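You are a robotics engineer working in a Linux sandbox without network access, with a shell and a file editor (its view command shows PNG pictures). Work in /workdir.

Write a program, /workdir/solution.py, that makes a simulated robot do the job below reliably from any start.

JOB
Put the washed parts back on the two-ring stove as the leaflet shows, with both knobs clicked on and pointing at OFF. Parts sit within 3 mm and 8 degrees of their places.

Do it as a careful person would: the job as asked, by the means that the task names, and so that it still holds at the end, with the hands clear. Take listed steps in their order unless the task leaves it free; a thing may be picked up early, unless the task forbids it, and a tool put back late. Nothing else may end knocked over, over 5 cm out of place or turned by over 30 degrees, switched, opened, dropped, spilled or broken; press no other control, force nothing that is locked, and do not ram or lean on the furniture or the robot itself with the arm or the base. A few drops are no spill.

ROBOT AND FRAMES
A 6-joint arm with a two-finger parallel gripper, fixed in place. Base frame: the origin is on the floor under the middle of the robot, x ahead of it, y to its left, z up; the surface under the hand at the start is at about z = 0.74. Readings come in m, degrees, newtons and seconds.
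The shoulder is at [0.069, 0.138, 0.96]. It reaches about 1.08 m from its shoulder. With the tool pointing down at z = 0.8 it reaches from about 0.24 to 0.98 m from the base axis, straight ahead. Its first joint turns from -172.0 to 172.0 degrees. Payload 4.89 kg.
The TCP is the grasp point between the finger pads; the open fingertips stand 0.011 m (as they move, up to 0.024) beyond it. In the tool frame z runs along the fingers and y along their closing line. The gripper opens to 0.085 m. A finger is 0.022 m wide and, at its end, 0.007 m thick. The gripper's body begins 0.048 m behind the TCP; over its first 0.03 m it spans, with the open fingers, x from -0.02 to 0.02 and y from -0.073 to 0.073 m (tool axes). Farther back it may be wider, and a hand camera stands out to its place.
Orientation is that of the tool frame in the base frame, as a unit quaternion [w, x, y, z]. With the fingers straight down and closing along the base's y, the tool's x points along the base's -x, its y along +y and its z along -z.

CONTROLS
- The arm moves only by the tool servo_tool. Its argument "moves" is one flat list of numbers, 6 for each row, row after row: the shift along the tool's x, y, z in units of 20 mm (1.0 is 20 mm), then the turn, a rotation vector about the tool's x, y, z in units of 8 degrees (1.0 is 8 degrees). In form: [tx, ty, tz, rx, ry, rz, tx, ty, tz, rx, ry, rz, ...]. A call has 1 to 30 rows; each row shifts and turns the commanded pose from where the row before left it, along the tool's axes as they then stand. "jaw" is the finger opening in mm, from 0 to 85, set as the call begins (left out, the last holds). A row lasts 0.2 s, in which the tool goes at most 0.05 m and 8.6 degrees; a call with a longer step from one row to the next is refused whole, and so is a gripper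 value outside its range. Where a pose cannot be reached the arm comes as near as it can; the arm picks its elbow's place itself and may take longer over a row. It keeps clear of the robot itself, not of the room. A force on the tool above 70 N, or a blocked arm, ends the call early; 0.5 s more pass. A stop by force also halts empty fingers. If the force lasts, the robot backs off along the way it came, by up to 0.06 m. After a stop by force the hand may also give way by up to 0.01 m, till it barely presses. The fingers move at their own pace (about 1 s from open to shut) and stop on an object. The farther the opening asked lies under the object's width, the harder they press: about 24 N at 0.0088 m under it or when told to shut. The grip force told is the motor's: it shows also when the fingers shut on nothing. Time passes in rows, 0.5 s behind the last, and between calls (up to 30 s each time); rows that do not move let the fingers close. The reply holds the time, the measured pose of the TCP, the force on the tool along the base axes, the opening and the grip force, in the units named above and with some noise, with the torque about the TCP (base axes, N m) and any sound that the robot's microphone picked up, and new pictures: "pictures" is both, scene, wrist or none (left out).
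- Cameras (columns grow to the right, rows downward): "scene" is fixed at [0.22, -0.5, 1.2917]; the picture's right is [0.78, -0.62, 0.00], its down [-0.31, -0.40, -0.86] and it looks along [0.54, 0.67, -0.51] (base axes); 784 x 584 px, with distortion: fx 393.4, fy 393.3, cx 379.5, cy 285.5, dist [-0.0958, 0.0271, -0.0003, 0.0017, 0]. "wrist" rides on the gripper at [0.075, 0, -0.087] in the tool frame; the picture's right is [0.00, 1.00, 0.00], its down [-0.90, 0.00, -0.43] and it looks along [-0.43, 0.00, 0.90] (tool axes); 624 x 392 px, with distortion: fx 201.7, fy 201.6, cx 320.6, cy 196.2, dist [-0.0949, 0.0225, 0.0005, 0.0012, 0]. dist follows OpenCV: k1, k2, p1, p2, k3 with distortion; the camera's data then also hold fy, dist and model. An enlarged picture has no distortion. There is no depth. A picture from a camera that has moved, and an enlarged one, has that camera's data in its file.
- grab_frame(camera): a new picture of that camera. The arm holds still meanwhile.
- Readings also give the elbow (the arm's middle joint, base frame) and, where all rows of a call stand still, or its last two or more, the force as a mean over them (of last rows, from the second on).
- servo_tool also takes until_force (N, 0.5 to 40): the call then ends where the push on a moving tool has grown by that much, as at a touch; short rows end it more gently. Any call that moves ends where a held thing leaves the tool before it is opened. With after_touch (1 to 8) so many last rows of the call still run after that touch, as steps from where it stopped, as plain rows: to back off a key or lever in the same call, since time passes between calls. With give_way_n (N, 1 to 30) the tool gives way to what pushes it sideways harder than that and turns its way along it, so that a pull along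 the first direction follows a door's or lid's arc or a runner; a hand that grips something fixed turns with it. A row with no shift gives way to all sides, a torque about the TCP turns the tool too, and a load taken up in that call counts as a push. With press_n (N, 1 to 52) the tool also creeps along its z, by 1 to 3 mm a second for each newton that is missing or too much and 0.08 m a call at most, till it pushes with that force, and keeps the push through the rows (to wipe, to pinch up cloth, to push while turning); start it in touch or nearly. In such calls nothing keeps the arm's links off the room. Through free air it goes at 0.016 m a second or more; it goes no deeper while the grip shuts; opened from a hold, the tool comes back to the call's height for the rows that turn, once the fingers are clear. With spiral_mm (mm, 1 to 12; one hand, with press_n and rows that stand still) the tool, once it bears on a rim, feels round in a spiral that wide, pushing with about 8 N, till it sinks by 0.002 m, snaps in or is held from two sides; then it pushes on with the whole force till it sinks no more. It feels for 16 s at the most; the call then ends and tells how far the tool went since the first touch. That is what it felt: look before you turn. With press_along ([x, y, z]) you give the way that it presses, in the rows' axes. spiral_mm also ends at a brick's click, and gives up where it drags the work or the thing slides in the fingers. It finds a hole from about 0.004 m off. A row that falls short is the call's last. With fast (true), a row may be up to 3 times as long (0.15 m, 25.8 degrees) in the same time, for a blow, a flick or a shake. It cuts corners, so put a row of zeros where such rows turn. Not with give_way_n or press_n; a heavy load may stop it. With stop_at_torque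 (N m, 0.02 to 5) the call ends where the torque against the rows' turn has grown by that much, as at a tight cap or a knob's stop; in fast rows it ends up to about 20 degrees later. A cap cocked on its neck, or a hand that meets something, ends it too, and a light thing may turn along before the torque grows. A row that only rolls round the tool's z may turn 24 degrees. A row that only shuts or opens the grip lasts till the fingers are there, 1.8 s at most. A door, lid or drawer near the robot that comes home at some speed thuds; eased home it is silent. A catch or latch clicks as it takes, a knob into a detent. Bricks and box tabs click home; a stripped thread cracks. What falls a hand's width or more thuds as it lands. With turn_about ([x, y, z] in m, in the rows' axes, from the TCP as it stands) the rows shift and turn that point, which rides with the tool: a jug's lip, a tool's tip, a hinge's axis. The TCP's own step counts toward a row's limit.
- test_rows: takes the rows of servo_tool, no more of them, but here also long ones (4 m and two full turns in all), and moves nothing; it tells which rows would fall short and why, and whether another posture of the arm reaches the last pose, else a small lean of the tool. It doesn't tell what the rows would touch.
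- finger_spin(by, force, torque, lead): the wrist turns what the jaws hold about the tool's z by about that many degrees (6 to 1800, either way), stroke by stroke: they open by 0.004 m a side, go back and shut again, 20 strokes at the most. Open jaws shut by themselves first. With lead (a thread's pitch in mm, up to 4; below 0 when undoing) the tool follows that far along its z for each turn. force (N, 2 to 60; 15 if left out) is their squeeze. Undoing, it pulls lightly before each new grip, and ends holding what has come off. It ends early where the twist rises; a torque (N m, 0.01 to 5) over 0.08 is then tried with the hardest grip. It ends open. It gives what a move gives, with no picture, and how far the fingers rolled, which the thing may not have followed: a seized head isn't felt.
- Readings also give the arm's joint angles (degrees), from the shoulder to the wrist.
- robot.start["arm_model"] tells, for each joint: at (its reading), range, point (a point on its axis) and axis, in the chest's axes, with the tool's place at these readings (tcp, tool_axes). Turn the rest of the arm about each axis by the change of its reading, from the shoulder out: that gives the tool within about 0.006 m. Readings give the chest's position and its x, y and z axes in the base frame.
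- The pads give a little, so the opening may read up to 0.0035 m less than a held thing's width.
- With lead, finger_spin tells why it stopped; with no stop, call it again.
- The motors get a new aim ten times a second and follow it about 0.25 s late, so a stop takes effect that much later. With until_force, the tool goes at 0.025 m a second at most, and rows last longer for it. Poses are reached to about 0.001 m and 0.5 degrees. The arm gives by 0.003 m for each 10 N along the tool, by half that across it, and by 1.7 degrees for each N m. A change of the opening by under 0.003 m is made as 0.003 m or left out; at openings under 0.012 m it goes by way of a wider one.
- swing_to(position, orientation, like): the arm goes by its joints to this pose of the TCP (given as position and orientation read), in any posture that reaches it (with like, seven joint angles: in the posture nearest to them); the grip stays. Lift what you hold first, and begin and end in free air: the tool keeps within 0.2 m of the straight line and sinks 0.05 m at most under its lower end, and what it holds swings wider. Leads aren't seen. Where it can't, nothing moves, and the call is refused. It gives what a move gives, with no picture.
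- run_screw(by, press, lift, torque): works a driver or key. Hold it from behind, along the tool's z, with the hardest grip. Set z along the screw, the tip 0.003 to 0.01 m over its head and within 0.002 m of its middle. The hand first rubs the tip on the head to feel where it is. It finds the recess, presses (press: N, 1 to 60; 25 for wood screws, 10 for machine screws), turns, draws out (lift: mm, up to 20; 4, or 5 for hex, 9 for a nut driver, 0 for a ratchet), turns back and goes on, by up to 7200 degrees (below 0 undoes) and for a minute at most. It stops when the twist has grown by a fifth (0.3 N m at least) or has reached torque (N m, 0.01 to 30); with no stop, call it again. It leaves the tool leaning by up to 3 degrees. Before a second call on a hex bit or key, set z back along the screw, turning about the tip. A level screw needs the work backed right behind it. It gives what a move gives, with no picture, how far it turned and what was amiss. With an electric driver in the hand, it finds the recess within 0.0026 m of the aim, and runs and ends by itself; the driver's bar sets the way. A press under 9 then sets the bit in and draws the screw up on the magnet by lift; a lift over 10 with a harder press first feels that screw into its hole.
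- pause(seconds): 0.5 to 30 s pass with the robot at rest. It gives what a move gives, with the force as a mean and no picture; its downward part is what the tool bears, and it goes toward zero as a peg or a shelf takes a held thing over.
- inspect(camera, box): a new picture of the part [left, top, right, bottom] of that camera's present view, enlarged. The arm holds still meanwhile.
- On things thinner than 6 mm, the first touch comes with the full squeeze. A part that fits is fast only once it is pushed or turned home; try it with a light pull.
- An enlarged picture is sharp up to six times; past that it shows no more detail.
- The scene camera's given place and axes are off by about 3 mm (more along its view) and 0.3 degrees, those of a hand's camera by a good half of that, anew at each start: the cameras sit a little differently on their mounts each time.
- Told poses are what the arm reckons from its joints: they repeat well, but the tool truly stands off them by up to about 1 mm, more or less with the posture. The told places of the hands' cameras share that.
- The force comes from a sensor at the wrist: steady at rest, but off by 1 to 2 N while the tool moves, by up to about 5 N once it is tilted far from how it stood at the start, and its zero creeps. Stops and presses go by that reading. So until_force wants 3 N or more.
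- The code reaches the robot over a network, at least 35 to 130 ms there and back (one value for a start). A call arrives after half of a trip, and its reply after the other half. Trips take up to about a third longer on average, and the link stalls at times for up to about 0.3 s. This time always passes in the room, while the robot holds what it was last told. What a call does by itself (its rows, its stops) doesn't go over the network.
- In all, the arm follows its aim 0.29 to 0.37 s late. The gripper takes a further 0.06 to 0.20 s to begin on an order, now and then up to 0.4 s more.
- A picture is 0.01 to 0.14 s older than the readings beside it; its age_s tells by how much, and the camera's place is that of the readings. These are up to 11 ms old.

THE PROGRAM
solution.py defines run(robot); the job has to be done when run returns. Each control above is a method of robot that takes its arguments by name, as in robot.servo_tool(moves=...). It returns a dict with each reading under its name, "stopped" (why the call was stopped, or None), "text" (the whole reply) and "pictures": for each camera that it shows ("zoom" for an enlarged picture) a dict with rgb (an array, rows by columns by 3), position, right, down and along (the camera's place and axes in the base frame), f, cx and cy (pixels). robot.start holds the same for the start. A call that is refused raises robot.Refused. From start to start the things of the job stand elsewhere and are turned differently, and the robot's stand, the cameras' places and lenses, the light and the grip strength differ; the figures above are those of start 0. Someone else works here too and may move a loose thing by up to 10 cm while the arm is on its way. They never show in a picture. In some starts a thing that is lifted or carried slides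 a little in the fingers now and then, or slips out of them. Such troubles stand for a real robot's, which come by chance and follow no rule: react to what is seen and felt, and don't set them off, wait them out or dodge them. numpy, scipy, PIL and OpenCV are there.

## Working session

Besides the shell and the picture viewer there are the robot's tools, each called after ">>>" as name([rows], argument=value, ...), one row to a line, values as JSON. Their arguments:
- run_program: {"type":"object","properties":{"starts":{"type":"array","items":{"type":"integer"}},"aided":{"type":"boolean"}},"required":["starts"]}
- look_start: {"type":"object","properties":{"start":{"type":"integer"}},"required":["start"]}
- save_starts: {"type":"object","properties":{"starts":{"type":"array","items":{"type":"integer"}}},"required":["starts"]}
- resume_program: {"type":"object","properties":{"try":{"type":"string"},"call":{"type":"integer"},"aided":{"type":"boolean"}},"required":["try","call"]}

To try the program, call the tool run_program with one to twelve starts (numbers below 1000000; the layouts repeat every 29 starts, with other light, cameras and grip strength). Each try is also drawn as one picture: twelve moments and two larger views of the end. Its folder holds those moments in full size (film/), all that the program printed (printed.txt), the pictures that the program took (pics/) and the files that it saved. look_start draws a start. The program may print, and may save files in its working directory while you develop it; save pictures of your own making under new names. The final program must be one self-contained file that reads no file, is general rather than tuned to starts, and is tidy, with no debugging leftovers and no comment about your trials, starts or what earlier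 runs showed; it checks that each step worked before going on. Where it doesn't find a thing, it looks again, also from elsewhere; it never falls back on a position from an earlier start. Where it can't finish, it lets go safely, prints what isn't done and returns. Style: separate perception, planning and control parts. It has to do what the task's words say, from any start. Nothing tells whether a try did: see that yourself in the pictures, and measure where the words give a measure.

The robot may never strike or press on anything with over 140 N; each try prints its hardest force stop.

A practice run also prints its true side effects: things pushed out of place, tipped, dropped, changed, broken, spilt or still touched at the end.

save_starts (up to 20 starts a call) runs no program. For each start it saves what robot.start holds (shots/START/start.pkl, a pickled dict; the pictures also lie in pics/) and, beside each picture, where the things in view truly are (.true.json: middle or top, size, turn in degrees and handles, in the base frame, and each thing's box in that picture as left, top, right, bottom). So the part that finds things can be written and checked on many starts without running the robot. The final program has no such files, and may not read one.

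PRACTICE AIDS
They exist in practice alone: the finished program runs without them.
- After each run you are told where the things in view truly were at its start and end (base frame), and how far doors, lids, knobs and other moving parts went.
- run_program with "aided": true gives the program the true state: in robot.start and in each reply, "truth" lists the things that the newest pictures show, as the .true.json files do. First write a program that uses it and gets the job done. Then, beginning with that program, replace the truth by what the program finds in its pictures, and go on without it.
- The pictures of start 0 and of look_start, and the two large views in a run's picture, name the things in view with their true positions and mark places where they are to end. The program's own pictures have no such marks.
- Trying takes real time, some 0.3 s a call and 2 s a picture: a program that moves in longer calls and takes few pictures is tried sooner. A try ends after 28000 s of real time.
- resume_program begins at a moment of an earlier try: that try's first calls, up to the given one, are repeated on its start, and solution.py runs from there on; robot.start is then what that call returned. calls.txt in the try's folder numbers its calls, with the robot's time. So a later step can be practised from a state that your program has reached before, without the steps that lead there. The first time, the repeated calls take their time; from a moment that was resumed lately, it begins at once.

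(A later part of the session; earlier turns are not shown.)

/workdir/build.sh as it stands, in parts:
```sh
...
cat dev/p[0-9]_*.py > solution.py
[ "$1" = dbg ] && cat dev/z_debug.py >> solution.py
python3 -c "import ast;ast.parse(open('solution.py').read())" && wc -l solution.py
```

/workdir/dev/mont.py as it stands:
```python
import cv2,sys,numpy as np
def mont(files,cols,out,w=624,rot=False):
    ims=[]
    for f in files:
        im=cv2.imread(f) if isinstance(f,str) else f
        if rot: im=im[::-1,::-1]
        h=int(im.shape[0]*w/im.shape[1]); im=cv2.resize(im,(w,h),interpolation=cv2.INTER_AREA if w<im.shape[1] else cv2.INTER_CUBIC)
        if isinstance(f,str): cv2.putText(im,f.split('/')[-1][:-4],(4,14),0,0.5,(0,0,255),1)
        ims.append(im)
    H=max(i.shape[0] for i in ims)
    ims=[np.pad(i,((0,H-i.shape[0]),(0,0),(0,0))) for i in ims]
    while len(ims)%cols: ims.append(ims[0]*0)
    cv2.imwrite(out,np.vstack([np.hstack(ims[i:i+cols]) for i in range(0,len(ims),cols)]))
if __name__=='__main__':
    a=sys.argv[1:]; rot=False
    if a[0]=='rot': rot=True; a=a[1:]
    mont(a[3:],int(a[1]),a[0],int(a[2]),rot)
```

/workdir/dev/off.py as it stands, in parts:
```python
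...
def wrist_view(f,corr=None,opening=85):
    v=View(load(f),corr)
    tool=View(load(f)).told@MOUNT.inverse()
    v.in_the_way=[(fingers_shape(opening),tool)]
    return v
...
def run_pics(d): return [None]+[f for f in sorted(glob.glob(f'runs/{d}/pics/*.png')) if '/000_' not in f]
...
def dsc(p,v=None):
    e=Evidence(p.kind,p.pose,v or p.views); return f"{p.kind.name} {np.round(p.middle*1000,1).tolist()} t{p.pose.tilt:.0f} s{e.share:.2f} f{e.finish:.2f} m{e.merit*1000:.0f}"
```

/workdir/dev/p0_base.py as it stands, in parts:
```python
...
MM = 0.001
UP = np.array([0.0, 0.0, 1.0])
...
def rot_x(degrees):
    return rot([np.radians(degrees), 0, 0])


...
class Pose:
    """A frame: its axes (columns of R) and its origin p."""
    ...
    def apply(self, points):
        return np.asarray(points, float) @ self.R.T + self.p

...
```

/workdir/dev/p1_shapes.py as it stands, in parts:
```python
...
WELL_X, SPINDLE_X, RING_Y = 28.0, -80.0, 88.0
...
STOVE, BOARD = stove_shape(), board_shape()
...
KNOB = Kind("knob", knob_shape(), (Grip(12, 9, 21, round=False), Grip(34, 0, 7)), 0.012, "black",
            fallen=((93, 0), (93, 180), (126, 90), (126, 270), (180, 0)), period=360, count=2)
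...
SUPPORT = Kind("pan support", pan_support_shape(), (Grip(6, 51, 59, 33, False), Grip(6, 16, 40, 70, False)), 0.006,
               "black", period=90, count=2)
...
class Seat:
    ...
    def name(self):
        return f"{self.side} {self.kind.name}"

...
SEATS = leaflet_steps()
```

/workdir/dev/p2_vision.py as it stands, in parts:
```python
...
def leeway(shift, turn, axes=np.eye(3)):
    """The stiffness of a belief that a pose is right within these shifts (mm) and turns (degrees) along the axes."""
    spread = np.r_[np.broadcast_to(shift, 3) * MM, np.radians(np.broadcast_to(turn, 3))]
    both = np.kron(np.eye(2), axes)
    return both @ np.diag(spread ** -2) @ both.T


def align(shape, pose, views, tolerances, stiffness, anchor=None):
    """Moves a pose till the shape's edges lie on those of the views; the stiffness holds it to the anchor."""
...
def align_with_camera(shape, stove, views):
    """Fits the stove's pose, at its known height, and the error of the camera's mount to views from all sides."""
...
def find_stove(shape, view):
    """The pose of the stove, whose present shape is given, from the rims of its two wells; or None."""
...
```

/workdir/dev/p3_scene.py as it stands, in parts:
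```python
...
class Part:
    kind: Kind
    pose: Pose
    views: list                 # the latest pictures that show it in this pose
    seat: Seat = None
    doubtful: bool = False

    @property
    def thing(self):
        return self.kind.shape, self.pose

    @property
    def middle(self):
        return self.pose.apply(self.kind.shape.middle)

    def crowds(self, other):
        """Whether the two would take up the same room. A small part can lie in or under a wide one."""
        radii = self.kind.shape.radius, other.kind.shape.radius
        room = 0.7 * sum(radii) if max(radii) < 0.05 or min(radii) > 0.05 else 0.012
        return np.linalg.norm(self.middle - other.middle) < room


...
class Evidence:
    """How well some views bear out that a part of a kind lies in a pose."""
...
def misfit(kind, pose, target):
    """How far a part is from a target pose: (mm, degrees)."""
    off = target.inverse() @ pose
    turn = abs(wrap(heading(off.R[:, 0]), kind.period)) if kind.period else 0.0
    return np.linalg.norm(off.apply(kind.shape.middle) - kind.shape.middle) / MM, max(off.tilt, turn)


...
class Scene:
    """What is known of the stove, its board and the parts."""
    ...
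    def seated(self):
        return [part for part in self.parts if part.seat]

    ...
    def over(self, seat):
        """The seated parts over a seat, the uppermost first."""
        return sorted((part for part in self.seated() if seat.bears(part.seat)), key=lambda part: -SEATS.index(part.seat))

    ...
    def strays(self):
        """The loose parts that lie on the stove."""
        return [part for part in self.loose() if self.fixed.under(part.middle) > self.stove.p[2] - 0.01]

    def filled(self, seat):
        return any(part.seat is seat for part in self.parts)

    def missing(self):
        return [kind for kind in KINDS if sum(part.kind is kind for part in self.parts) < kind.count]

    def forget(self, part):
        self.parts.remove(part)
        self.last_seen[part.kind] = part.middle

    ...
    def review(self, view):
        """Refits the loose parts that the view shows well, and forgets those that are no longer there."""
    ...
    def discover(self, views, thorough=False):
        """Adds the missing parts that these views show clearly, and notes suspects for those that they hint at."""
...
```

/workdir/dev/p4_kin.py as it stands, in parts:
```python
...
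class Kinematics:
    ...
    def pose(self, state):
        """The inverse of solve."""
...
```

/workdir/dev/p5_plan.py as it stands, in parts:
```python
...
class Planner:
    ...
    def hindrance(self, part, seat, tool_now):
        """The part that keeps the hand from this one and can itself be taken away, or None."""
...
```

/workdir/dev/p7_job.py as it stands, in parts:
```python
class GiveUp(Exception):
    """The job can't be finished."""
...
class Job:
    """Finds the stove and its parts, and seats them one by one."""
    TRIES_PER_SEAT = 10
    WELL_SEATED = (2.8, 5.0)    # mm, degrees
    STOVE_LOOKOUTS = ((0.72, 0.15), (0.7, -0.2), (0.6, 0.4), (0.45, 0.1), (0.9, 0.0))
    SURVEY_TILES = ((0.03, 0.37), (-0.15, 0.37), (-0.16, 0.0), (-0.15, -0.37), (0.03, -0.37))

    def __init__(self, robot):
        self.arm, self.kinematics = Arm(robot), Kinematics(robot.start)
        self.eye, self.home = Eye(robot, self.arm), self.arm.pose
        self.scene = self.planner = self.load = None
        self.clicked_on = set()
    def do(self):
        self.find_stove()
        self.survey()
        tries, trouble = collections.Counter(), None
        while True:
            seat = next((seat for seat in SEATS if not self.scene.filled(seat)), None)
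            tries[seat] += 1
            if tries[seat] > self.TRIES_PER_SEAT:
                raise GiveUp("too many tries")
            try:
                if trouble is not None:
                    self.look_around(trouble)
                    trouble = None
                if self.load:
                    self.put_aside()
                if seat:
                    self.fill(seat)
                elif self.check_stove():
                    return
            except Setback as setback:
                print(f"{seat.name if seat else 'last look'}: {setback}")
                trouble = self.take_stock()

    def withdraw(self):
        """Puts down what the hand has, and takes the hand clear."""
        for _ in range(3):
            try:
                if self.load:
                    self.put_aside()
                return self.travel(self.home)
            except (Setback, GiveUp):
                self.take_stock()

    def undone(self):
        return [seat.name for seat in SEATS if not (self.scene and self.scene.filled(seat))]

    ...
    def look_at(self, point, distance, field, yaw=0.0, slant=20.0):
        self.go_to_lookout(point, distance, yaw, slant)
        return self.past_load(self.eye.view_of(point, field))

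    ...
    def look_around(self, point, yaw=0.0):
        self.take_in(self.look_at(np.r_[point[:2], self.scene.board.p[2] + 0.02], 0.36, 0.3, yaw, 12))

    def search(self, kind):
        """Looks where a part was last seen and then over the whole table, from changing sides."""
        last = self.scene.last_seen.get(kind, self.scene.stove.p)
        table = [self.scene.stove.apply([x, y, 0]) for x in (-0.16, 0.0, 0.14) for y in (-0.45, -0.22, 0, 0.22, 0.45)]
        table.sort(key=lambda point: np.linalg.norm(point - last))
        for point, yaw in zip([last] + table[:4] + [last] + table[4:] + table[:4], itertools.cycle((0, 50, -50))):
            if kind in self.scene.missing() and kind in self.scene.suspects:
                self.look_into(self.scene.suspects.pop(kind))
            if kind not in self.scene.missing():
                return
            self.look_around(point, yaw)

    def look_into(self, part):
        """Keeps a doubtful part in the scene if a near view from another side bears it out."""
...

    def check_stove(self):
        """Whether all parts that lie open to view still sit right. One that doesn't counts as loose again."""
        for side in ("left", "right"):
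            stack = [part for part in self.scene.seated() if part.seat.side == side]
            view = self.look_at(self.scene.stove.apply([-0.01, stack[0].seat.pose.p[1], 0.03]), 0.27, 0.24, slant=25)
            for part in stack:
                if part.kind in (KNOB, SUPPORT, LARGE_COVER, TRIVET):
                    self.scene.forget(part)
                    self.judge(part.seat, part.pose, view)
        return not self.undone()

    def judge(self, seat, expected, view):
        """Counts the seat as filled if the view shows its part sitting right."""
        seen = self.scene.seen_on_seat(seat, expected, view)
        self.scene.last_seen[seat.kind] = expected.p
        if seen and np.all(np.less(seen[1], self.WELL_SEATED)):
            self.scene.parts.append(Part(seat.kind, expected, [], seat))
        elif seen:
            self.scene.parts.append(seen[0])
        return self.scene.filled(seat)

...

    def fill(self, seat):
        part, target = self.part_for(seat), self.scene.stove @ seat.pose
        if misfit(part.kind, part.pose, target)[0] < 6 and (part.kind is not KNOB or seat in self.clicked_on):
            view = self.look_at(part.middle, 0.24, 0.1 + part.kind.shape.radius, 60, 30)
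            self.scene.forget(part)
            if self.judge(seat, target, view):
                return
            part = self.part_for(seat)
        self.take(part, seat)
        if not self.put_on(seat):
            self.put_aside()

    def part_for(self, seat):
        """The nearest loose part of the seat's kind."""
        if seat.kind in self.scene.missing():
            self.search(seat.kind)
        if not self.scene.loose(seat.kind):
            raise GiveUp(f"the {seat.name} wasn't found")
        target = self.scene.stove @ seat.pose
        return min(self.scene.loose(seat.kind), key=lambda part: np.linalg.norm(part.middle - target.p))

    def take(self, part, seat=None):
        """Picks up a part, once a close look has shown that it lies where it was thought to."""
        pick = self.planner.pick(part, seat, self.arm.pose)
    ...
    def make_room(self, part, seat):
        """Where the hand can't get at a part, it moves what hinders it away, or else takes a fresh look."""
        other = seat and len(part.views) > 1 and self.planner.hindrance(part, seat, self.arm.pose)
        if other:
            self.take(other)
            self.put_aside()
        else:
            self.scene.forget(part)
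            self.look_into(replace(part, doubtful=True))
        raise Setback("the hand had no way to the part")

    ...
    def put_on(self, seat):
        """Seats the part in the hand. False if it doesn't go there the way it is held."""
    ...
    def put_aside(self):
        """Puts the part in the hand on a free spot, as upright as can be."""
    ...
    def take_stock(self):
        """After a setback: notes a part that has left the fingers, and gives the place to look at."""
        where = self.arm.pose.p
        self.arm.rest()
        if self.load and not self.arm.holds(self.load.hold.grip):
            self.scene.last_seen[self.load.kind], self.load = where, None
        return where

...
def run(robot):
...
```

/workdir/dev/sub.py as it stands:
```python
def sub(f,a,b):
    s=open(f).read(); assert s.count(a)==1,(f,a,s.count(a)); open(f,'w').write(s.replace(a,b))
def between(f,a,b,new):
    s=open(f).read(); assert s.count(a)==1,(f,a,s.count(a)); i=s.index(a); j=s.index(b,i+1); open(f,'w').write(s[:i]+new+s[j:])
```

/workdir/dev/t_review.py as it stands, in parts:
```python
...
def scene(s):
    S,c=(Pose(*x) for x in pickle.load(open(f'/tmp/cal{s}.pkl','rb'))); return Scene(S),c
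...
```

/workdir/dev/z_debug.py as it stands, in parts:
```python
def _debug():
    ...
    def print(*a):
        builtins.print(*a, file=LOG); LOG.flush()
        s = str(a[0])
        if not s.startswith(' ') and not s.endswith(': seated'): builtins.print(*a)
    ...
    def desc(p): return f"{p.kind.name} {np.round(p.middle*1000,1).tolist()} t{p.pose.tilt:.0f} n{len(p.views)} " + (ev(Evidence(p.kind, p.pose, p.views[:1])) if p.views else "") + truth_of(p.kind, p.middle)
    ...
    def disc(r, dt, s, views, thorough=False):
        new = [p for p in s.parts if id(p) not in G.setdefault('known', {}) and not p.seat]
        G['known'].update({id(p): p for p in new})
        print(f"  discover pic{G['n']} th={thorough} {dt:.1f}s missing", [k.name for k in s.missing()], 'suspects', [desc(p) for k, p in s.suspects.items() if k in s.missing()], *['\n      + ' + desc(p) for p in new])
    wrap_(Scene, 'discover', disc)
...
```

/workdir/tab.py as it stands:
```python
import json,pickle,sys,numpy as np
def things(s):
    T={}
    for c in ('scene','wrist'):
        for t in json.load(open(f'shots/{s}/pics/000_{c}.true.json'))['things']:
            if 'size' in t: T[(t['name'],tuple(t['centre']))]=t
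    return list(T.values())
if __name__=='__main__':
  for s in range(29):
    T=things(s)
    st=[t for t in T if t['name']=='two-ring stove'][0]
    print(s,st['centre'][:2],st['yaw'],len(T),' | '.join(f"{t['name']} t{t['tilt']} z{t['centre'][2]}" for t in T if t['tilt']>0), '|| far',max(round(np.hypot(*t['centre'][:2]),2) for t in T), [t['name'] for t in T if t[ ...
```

```bash
cd /workdir; python3 - <<'EOF'
exec(open('dev/sub.py').read())
f='dev/p7_job.py'
sub(f,"""    TRIES_PER_SEAT = 10
    WELL_SEATED = (2.8, 5.0) ""","""    TRIES_PER_SEAT = 16
    WELL_SEATED = (2.8, 6.0) """)
between(f,"        tries, trouble = collections.Counter(), None\n","    def withdraw(self):",
'''        tries, trouble, check_due = collections.Counter(), None, False
        while True:
            seat = next((seat for seat in SEATS if not self.scene.filled(seat)), None)
            tries[seat] += 1
            if tries[seat] > self.TRIES_PER_SEAT:
                raise GiveUp("too many tries")
            try:
                if trouble is not None:
                    self.look_around(trouble)
                    trouble = None
                if self.load:
                    self.put_aside()
                if not seat or (check_due and not self.scene.missing() and not self.scene.strays()):
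                    self.check_stove()
                    check_due = False
                    if not self.undone():
                        return
                else:
                    self.fill(seat)
                    check_due |= not self.scene.filled(seat)
            except Setback as setback:
                print(f"{seat.name if seat else 'last look'}: {setback}")
                trouble, check_due = self.take_stock(), True

''')
sub(f,'''            if kind in self.scene.missing() and kind in self.scene.suspects:
                self.look_into(self.scene.suspects.pop(kind))
''','''            for suspect in self.scene.suspects.pop(kind, []):
                if kind in self.scene.missing():
                    self.look_into(suspect)
''')
between(f,"    def check_stove(self):","    def judge(self",
'''    def check_stove(self):
        """Looks whether the parts that lie open to view still sit right. One that doesn't counts as loose again."""
        for side, y in (("left", RING_Y), ("right", -RING_Y)):
            in_view = [part for part in self.scene.seated() if part.seat.side == side and (
                part.kind is SUPPORT or all(upper.kind is SUPPORT for upper in self.scene.over(part.seat)))]
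            view = in_view and self.look_at(self.scene.stove.apply([-0.01, y * MM, 0.03]), 0.27, 0.24, slant=25)
            for part in in_view:
                self.scene.forget(part)
                self.judge(part.seat, part.pose, view)

''')
between(f,"    def fill(self, seat):","    def part_for(self",
'''    def fill(self, seat):
        """One step towards a filled seat: clears away a part that is in the way, or else fetches the seat's own."""
        part, target = self.part_for(seat), self.scene.stove @ seat.pose
        if misfit(part.kind, part.pose, target)[0] < 6 and (part.kind is not KNOB or seat in self.clicked_on):
            view = self.look_at(part.middle, 0.24, 0.1 + part.kind.shape.radius, 60, 30)
            self.scene.forget(part)
            if self.judge(seat, target, view):
                return
            part = self.part_for(seat)
        on_stove = sorted(self.scene.over(seat) + self.scene.strays(), key=lambda other: -other.top)
        if on_stove and on_stove != [part]:
            return self.clear_away(on_stove[0])
        self.take(part, seat)
        if not self.put_on(seat):
            self.put_aside()

    def clear_away(self, part):
        if part.seat:
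            part.seat = None
        self.take(part)
        self.put_aside()

''')
sub(f,'''        other = seat and len(part.views) > 1 and self.planner.hindrance(part, seat, self.arm.pose)
        if other:
            self.take(other)
            self.put_aside()
''','''        other = len(part.views) > 1 and depth < 2 and self.planner.hindrance(part, seat, self.arm.pose)
        if other:
            self.clear_away(other, depth + 1)
''')
EOF
grep -n "make_room\|def take\|clear_away" dev/p7_job.py
```

```text
127:    def take_in(self, view):
194:            return self.clear_away(on_stove[0])
199:    def clear_away(self, part):
214:    def take(self, part, seat=None):
219:                self.make_room(part, seat)
233:    def make_room(self, part, seat):
237:            self.clear_away(other, depth + 1)
361:    def take_stock(self):
```

```bash
cd /workdir; python3 - <<'EOF'
exec(open('dev/sub.py').read())
f='dev/p7_job.py'
between(f,"    def clear_away(self, part):","    def part_for(self",
'''    def clear_away(self, part, may_move_others=True):
        part.seat = None
        self.take(part, None, may_move_others)
        self.put_aside()

''')
sub(f,"    def take(self, part, seat=None):","    def take(self, part, seat, may_move_others=True):")
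sub(f,"                self.make_room(part, seat)\n","                self.make_room(part, seat, may_move_others)\n")
sub(f,"    def make_room(self, part, seat):","    def make_room(self, part, seat, may_move_others):")
sub(f,"other = len(part.views) > 1 and depth < 2 and self","other = may_move_others and len(part.views) > 1 and self")
sub(f,"self.clear_away(other, depth + 1)","self.clear_away(other, may_move_others=False)")
sub('dev/p3_scene.py','''    def crowds(self, other):''','''    @property
    def top(self):
        return self.pose.apply(self.kind.shape.skin)[:, 2].max()

    def crowds(self, other):''')
sub('dev/z_debug.py',"[desc(p) for k, p in s.suspects.items() if k in s.missing()]","[desc(p) for k, ps in s.suspects.items() if k in s.missing() for p in ps]")
EOF
./build.sh dbg; cat dev/t_rev2.py; echo ------; cat dev/t_survey.py; echo -----; cat dev/t_held.py; echo ----; cat dev/t_plan2.py; echo ----; cat dev/t_drop.py; ls runs
```

```text
1994 solution.py
exec(open('dev/off.py').read())
# replays all non-held pictures of a run through review, for parts that have not been touched yet
import re
def setup(d):
    P=run_pics(d); S=find_stove(STOVE,wrist_view(P[1])); V=[wrist_view(f) for f in P[2:5]]
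    S,c=align_with_camera(STOVE,Pose(S.R,np.r_[S.p[:2],0.8067]),V)
    sc=Scene(S); sc.discover([wrist_view(f,c) for f in P[5:10]]); return P,c,sc
for d in sys.argv[1:]:
    P,c,sc=setup(d); print(d,'missing',[k.name for k in sc.missing()])
    ref={p:p.pose for p in sc.parts}
    for n in range(10,len(P)):
        v=wrist_view(P[n],c,60); old={p:(p.pose,p.views) for p in sc.parts}
        sc.review(v)
        for p,(pose,views) in old.items():
            if p not in sc.parts: print('  ',n,'lost',p.kind.name)
            elif p.pose is not pose:
                m=misfit(p.kind,p.pose,ref[p])
                if m[0]>1.5 or m[1]>3 or len(p.views)<2: print('  ',n,p.kind.name,'moved %.1f/%.1f'%m,len(p.views))
------
exec(open('dev/off.py').read())
_w=Scene._weigh; C=[]
def w(*a):
    r=_w(*a)
    if r: C.append(r[1:])
    return r
Scene._weigh=staticmethod(w)
for d in sys.argv[1:]:
    s=int(d.split('start')[1]); P=run_pics(d); TT=[T for T in true_things(s%29) if T['name'] in NAMES]
    S,c=(Pose(*x) for x in pickle.load(open(f'/tmp/cal{s}.pkl','rb')))
    W=[wrist_view(f,c) for f in P[5:10]]; C.clear()
    t=time.time(); sc=Scene(S); sc.discover(W)
    print('start',s,'time',round(time.time()-t,1),len(C),'missing',[k.name for k in sc.missing()], 'sus',[k.name for k in sc.suspects])
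    f=lambda c:f"{c[1].kind.name} m{c[0].merit*1000:.0f} s{c[0].share:.2f} f{c[0].finish:.2f} t{c[1].pose.tilt:.0f}"
    E=[]
    for T in TT:
        K=NAMES[T['name']]; X=np.array(T['centre'])
        near=sorted([c for c in C if np.linalg.norm(c[1].middle-X)<0.025],key=lambda c:-c[0].merit)
        own=([c for c in near if c[1] in sc.parts and c[1].kind is K]+[c for c in near if c[1].kind is K])[:1]; oth=[c for c in near if c[1].kind is not K][:1]
        if own: E.append(own[0][1].middle-X)
        if not own or own[0][1] not in sc.parts or own[0][0].share<0.68 or own[0][0].finish<0.7 or np.abs(own[0][1].middle-X).max()>0.002 or abs(own[0][1].pose.tilt-T['tilt'])>3 or (oth and oth[0][0].merit>0.65*own[0][0].merit) or (K is KNOB and abs(wrap(heading(own[0][1].pose.R[:,0])-T['yaw']-90))>4): print(f"  t{T['tilt']:<3}",*[f(c)+f" d{np.round((c[1].middle-X)*1000).astype(int)} n{len(c[1].views)}"+('' if c[1] in sc.parts else ' NOT TAKEN') for c in own] or ['NONE '+K.name],'|',*map(f,oth))
    far=[c for c in C if all(np.linalg.norm(c[1].middle-T['centre'])>0.025 for T in TT) and c[0].finish>0.4]
    print('   med err',np.round(np.median(E,0)*1000,1),'false:',[f(c) for c in sorted(far,key=lambda c:-c[0].share)[:2]])
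-----
exec(open('dev/off.py').read())
P=run_pics('012_start3')
corr=Pose(np.eye(3),np.array([-0.7,1.3,0.9])*MM)
for kind,d,ns in ((KNOB,6,(11,23,29)),(PAN,2,(32,35)),(LARGE_BURNER,10,(38,)),(SMALL_BURNER,9,(41,))):
  hold=Hold(kind.grips[0],0,0,d,0,9)
  for n in ns:
    v=wrist_view(P[n],corr,int(hold.grip.width)); tool=v.told@MOUNT.inverse()
    held=hold.tool.inverse()
    for dx,dz in ((0,0),(0,-4),(8,0),(-8,0)):
        t=time.time()
        h=fit_held(kind,held.shifted([dx*MM,0,dz*MM]),tool,v); e=Evidence(kind,tool@h,[v])
        print(n,dx,dz,f"m{e.merit*1000:.0f} s{e.share:.2f} {np.round((h.apply(kind.shape.middle)-held.apply(kind.shape.middle))*1000,1)} {np.degrees(rotation_vector(h.R@held.R.T))[1]:.0f} {time.time()-t:.1f}s")
----
__name__='x'
exec(open('dev/t_plan.py').read())
for s in map(int,sys.argv[1:]):
    sc,T=true_scene(s); st=start_of(s)
    for t in T:
        if t['name'] in NAMES:
            K=NAMES[t['name']]; C=np.array(t['centre'])
            yaw=t['yaw']+(90 if K is KNOB else 45)
            R=rot_z(yaw)
            if t['tilt']:
                d=sc.stove.local(C); az=heading([0,d[1]]) if abs(d[1])>0.42 else 180
                R=rot_z(az)@rot_y(t['tilt'])
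            sc.parts.append(Part(K,Pose(R,C-R@K.shape.middle),[]))
            p=sc.parts[-1]
            if not t['tilt']: p.pose=p.pose.raised((0.752 if p.pose.p[2]>0.746 else 0.74)-p.pose.p[2])
    print(s,' | '.join(simulate(sc,Kinematics(st),pose_of(st),False)).replace('flame ','').replace('left ','').replace('right ',''),flush=True)
----
exec(open('dev/off.py').read())
_w=Scene._weigh; C=[]
def w(*a):
    r=_w(*a)
    if r: C.append(r[2])
    return r
Scene._weigh=staticmethod(w)
CASES=[('016_start161',1,[1],[17,19,20],44,(600,179,769)),('016_start150',5,[5],[34,35],0,(803,142,824)),('016_start163',5,[5],[30,31],0,(854,192,824)),
 ('016_start145',12,[12],[59],0,(654,115,759)),('016_start147',12,[12],[66],0,(786,76,822)),('016_start146',10,[10],[58],0,(797,427,781))]
for d,n,drop,pics,op,X in CASES:
    if sys.argv[1:] and not any(a in d for a in sys.argv[1:]): continue
    for i in pics:
        P,c,sc=setup(d,n,drop)
        if '161' in d:
            sc.parts=[p for p in sc.parts if p.kind is not KNOB or p.seat]
        v=wrist_view(P[i],c,op); old=list(sc.parts)
        for th in (False,True):
            if not sc.missing(): break
            C.clear(); t=time.time(); sc.discover([v],th)
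            near=sorted([p for p in C if np.linalg.norm(p.middle*1000-X)<15],key=lambda p:-Evidence(p.kind,p.pose,p.views).merit)
            print(d,i,th,'%.1fs'%(time.time()-t),len(C),'new',[dsc(p) for p in sc.parts if p not in old],'sus',[dsc(p) for k,p in sc.suspects.items() if k in sc.missing()],'near',[dsc(p) for p in near[:1]])
003_start1
004_start1
005_start1
006_start1
007_start2
008_start16
009_start16
010_start3
011_start0
011_start1
011_start11
011_start17
011_start5
011_start6
012_start3
013_start57
013_start63
013_start69
013_start75
013_start76
013_start85
014_start100
014_start101
014_start104
014_start112
014_start93
014_start98
015_start120
015_start123
015_start124
015_start125
015_start126
015_start128
015_start131
015_start135
015_start136
015_start137
015_start138
015_start139
016_start145
016_start146
016_start147
016_start150
016_start161
016_start163
```

```bash
cd /workdir; cat > dev/t_twin.py <<'EOF'
exec(open('dev/off.py').read())
M=[]
_lt=likelier_twin
def likelier_twin(kind,pose,views):
    r=_lt(kind,pose,views)
    if kind.spigot:
        twin = pose @ Pose(rot_x(180), UP * (kind.grips[0].low + kind.grips[0].high) * MM)
        twin = align(kind.shape, twin, views, (1.0, 0.6), leeway(0.7, 1.0))
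        up,dn=(pose,twin) if pose.tilt<90 else (twin,pose)
        a,b=Evidence(kind,up,views),Evidence(kind,dn,views)
        M.append((kind,up.apply(kind.shape.middle),len(views),a,b,up.tilt))
    return r
for d in sys.argv[1:]:
    P=run_pics(d); S=find_stove(STOVE,wrist_view(P[1])); V=[wrist_view(f) for f in P[2:5]]
    S,c=align_with_camera(STOVE,Pose(S.R,np.r_[S.p[:2],0.8067]),V)
    sc=Scene(S); M.clear(); t=time.time(); sc.discover([wrist_view(f,c) for f in P[5:10]]); t=time.time()-t
    ref={p:p.middle for p in sc.parts if p.kind.spigot}
    def margins(): return [(m[0].name[:7],round((m[3].merit-m[4].merit)*1000)) for m in M if max(m[3].share,m[4].share)>0.55 and any(p.kind is m[0] and np.linalg.norm(x-m[1])<0.004 for p,x in ref.items())]
    mm=margins()
    print(d,'%.0fs'%t,'missing',[k.name for k in sc.missing()],'flipped',[dsc(p) for p in sc.parts if p.pose.tilt>90],'survey min',sorted(mm,key=lambda x:x[1])[:2],end=' ')
    sc.parts=[p for p in sc.parts if p.kind.spigot]; M.clear()
    for n in range(10,len(P)):
        if not sc.parts: break
        sc.review(wrist_view(P[n],c,60))
        for p in sc.parts:
            if p.pose.tilt>90: print('FLIP',n,dsc(p),end=' ')
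    print('review min',sorted(margins(),key=lambda x:x[1])[:2],flush=True)
EOF
(python3 dev/t_twin.py 015_start120 015_start123 015_start124 015_start125 015_start126 015_start128 014_start98 014_start104 014_start93 > /tmp/a.txt 2>&1 &
python3 dev/t_twin.py 015_start131 015_start135 015_start136 015_start137 015_start138 015_start139 014_start112 014_start100 014_start101 > /tmp/b.txt 2>&1; wait); cat /tmp/a.txt /tmp/b.txt
```

```text
015_start120 14s missing [] flipped [] survey min [('trivet', 71), ('trivet', 80)] review min [('small c', 63), ('trivet', 72)]
015_start123 16s missing [] flipped [] survey min [('trivet', 77), ('small c', 80)] review min [('large c', 61), ('large c', 75)]
015_start124 16s missing [] flipped [] survey min [('trivet', 58), ('trivet', 74)] review min [('small c', 58), ('small c', 72)]
015_start125 15s missing [] flipped [] survey min [('trivet', 77), ('trivet', 79)] review min [('small c', 65), ('small c', 72)]
015_start126 16s missing ['small burner'] flipped [] survey min [('small c', 75), ('trivet', 87)] review min [('large c', 61), ('small c', 62)]
015_start128 18s missing [] flipped [] survey min [('trivet', 69), ('trivet', 71)] review min [('large c', 69), ('small c', 83)]
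014_start98 18s missing [] flipped [] survey min [('small c', 63), ('trivet', 76)] review min [('trivet', 68), ('small c', 73)]
014_start104 16s missing [] flipped ['small burner [747.3, -272.3, 755.8] t179 s0.89 f1.00 m254'] survey min [('trivet', 61), ('trivet', 69)] review min [('small c', 57), ('small c', 72)]
014_start93 17s missing [] flipped [] survey min [('trivet', 72), ('trivet', 73)] review min [('trivet', 73), ('small c', 75)]
015_start131 15s missing [] flipped [] survey min [('trivet', 68), ('small c', 79)] review min [('small c', 79), ('small c', 91)]
015_start135 16s missing [] flipped [] survey min [('trivet', 60), ('trivet', 75)] review min [('trivet', 63), ('small c', 63)]
015_start136 14s missing [] flipped [] survey min [('trivet', 80), ('small c', 82)] review min [('small c', 66), ('small c', 72)]
015_start137 14s missing [] flipped [] survey min [('trivet', 82), ('trivet', 83)] review min [('small c', 79), ('small c', 80)]
015_start138 14s missing [] flipped [] survey min [('trivet', 76), ('small c', 85)] review min [('large c', 67), ('small c', 79)]
015_start139 17s missing [] flipped [] survey min [('small c', 67), ('small c', 75)] review min [('small c', 80), ('small c', 83)]
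014_start112 20s missing [] flipped [] survey min [('trivet', 79), ('small c', 80)] review min [('small c', 66), ('small c', 78)]
014_start100 15s missing [] flipped [] survey min [('small c', 65), ('trivet', 73)] review min [('small c', 48), ('small c', 60)]
014_start101 15s missing [] flipped [] survey min [('trivet', 68), ('trivet', 68)] review min [('small c', 47), ('large c', 71)]
```

```bash
cd /workdir; cat dev/t_plan.py; (python3 dev/t_plan2.py 0 1 2 3 4 5 6 7 8 9 10 11 12 13 14 > /tmp/a.txt 2>&1 & python3 dev/t_plan2.py 15 16 17 18 19 20 21 22 23 24 25 26 27 28 > /tmp/b.txt 2>&1; wait); cat /tmp/a.txt /tmp/b.txt | cut -c1-420
```

```text
exec(open('dev/off.py').read())
def true_scene(s):
    T=true_things(s); st=[t for t in T if t['name']=='two-ring stove'][0]
    sc=Scene(at(*st['centre'][:2],0.807,st['yaw']+90))
    return sc,T
def simulate(sc,kin,tool,verbose=True):
    pl=Planner(sc,kin); out=[]
    for seat in SEATS:
        for attempt in range(3):
            part=min(sc.loose(seat.kind),key=lambda p:np.linalg.norm(p.middle-(sc.stove@seat.pose).p))
            t=time.time(); pk=pl.pick_for_seat(part,seat,tool); direct=bool(pk); pk=pk or pl.pick_for_turning(part,tool); dt=time.time()-t
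            if not pk: out.append(f'{seat.name} NO PICK'); sc.parts.remove(part); break
            h=pk.hold; held=h.tool.inverse(); sc.parts.remove(part)
            odd=h.lean or h.gap<9 or h.aside or not direct or dt>3
            if odd or verbose: out.append(f"{seat.name}(t{part.pose.tilt:.0f}) l{h.lean} d{h.depth} a{h.aside} g{h.gap} st{180-pk.tool.tilt:.0f} {dt:.1f}s{'' if direct else ' STAGE'}")
            if direct:
                r=pl.placing(h,held,seat,pk.tool)
                if not r: out.append('NO PLACE'); break
                part.pose=r[0]; part.seat=seat; sc.parts.append(part); tool=r[0]@h.tool; break
            p=pl.setting_down(part.kind,h,held); part.pose=p; sc.parts.append(part); tool=p@h.tool
            out.append(f'-> {np.round(sc.stove.local(p.p),2)} t{p.tilt:.0f} st{180-tool.tilt:.0f}')
    return out
if __name__=='__main__':
  for s in map(int,sys.argv[1:]):
    F=sorted(glob.glob(f'runs/011_start{s}/pics/*.png'))
    S,c=(Pose(*x) for x in pickle.load(open(f'/tmp/cal{s}.pkl','rb')))
    sc=Scene(S); sc.discover([wrist_view(f,c) for f in F[6:11]])
    st=start_of(s)
    print(s,' | '.join(simulate(sc,Kinematics(st),pose_of(st),s==1)))
0 large burner(t2) l-10 d6.0 a0 g9 st9 1.1s | small ring(t33) l-5 d3.5 a0 g9 st28 1.2s | pan support(t0) l-5 d5.0 a0 g9 st5 1.9s
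1 
2 knob(t0) l-15 d2.0 a0 g9 st15 0.5s | pan support(t0) l10 d6.0 a0 g9 st10 0.1s
3 pan support(t0) l-5 d5.0 a0 g9 st5 0.2s
4 
5 large burner(t43) l-50 d10.0 a0 g9 st10 0.3s | small ring(t21) l5 d3.5 a0 g9 st16 1.0s | pan support(t0) l-10 d4.0 a0 g9 st10 0.2s
6 large burner(t0) l-10 d10.0 a0 g9 st10 0.5s | small burner(t56) l-20 d7.0 a0 g9 st36 0.5s
7 large burner(t2) l-10 d6.0 a0 g9 st9 0.4s | small burner(t56) l-20 d7.0 a0 g9 st36 0.5s
8 large burner(t1) l-15 d9.0 a0 g9 st14 0.4s | pan support(t0) l-5 d5.0 a0 g9 st5 0.2s
9 large burner(t0) l-5 d10.0 a0 g9 st5 0.5s | pan support(t0) l-20 d2.0 a0 g9 st20 0.2s
10 large burner(t2) l-5 d10.0 a0 g9 st3 0.6s | small burner(t56) l-20 d7.0 a0 g9 st36 0.6s
11 knob(t0) l0 d1.0 a0 g5 st0 0.6s | large burner(t43) l75 d8.0 a0 g9 st36 2.2s STAGE | -> [-0.12 -0.29 -0.05] t10 st65 | large burner(t10) l5 d10.0 a0 g9 st5 0.7s | large ring(t26) l25 d0.5 a0 g9 st1 1.5s | small ring(t23) l-5 d3.5 a0 g9 st18 0.8s | pan support(t0) l-15 d3.0 a0 g9 st15 0.1s
12 large burner(t0) l-5 d10.0 a0 g9 st5 0.5s | pan support(t0) l15 d7.0 a0 g9 st15 0.1s
13 large burner(t0) l-20 d10.0 a0 g9 st20 0.3s | large ring(t22) l-5 d3.5 a0 g9 st18 1.7s
14 large burner(t1) l-20 d4.0 a0 g9 st19 0.5s
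15 knob(t0) l10 d3.0 a0 g9 st10 0.5s | large burner(t0) l-15 d8.0 a0 g9 st15 0.9s | pan support(t0) l-10 d4.0 a0 g9 st10 1.8s
16 
17 small burner(t180) l-125 d5.0 a-4 g9 st55 99.3s STAGE | -> [-0.14 -0.28 -0.04] t70 st55 | small burner(t70) l-25 d6.0 a0 g9 st45 0.5s | small ring(t27) l5 d3.5 a0 g9 st22 0.8s | pan support(t0) l-10 d4.0 a0 g9 st10 0.2s | pan support(t0) l-5 d5.0 a0 g9 st5 0.2s
18 large burner(t2) l-25 d3.0 a0 g9 st24 0.4s | large ring(t22) l-15 d1.5 a0 g9 st8 0.9s | pan support(t0) l-25 d3.0 a4 g9 st25 0.2s
19 
20 pan support(t0) l20 d6.0 a0 g9 st20 0.1s
21 large burner(t0) l-5 d10.0 a0 g9 st5 0.5s
22 large burner(t0) l-10 d10.0 a0 g9 st10 0.4s
23 knob(t0) l-10 d3.0 a0 g9 st10 0.5s | large burner(t1) l-10 d10.0 a0 g9 st9 0.5s | small burner(t56) l-20 d7.0 a0 g9 st36 0.6s
24 pan support(t0) l-30 d3.0 a4 g9 st30 0.2s
25 large burner(t43) l30 d10.0 a0 g9 st14 0.3s | pan support(t0) l-5 d5.0 a0 g9 st5 0.2s | pan support(t0) l-5 d5.0 a0 g9 st5 0.2s
26 knob(t0) l-5 d5.0 a0 g9 st5 0.6s | large burner(t0) l-5 d10.0 a0 g9 st5 0.5s | small burner(t56) l-20 d7.0 a0 g9 st36 0.6s | pan support(t0) l10 d6.0 a0 g9 st10 0.1s
27 large burner(t3) l-35 d5.0 a4 g9 st33 0.4s | large ring(t20) l-15 d1.5 a0 g9 st6 1.1s | pan support(t0) l-25 d3.0 a4 g9 st25 0.2s
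28 large burner(t2) l-40 d1.0 a0 g9 st38 0.4s | pan support(t0) l-25 d3.0 a4 g9 st25 0.2s
```

```bash
cd /workdir; grep -n "pick small burner" -A0 runs/014_start104/*.txt runs/013_start75/*.txt | head -20; ls runs/014_start104; cat > /tmp/prof.py <<'EOF'
import cProfile,pstats,sys
sys.argv=['x','17']
cProfile.run(open('dev/t_plan2.py').read(),'/tmp/p.out')
pstats.Stats('/tmp/p.out').sort_stats('cumtime').print_stats(22)
EOF
python3 /tmp/prof.py | cut -c1-150 | tail -32
```

```text
runs/014_start104/printed.txt:89:  pick small burner l-125 d5.0 a-4 g9 w44 st55 yaw31 19.6s
--
runs/014_start104/printed.txt:93:  pick small burner l-125 d5.0 a-4 g9 w44 st55 yaw28 18.6s
--
runs/014_start104/printed.txt:104:  pick small burner l-20 d7.0 a0 g9 w44 st37 yaw-15 0.5s
--
runs/014_start104/printed.txt:107:  pick small burner l-20 d7.0 a0 g9 w44 st37 yaw-15 0.5s
--
runs/013_start75/printed.txt:87:  pick small burner l-125 d5.0 a-4 g9 w44 st54 yaw28 15.3s
--
runs/013_start75/printed.txt:91:  pick small burner l-125 d5.0 a-4 g9 w44 st54 yaw33 17.2s
--
runs/013_start75/printed.txt:101:  pick small burner l-15 d7.0 a0 g9 w44 st15 yaw-4 0.5s
--
runs/013_start75/printed.txt:120:  pick small burner None 0.4s
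--
runs/013_start75/printed.txt:126:  pick small burner None 0.4s
--
runs/013_start75/printed.txt:142:  pick small burner None 0.4s
--
calls.txt
film
film.png
pics
printed.txt
solution.py
Sat Dec 26 23:55:35 2026    /tmp/p.out

         174938884 function calls (174841909 primitive calls) in 170.931 seconds

   Ordered by: cumulative time
   List reduced from 2399 to 22 due to restriction <22>

   ncalls  tottime  percall  cumtime  percall filename:lineno(function)
    412/1    0.050    0.000  171.467  171.467 {built-in method builtins.exec}
        1    0.015    0.015  170.821  170.821 <string>:6(simulate)
      697    1.257    0.002  162.369    0.233 <string>:1343(_picks)
       14    0.020    0.001  153.721   10.980 <string>:1301(pick_for_seat)
    94/93    0.003    0.000  153.413    1.650 {built-in method builtins.next}
   141060    0.420    0.000  142.448    0.001 <string>:1251(admits)
   230135    0.973    0.000  101.231    0.000 <string>:1243(headroom)
   471245   12.805    0.000   75.652    0.000 <string>:1092(solve)
   187378    6.049    0.000   47.596    0.000 <string>:1130(bulk)
   277685    1.117    0.000   45.733    0.000 <string>:1115(spare)
   417513    1.700    0.000   42.614    0.000 <string>:708(clearance)
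   417513    7.680    0.000   39.833    0.000 <string>:705(under)
   418029   11.302    0.000   32.201    0.000 <string>:673(_cells)
        1    0.011    0.011   16.601   16.601 <string>:1313(pick_for_turning)
       10    0.237    0.024    8.850    0.885 <string>:1205(holds_of)
   418118    8.504    0.000    8.590    0.000 <string>:73(apply)
```

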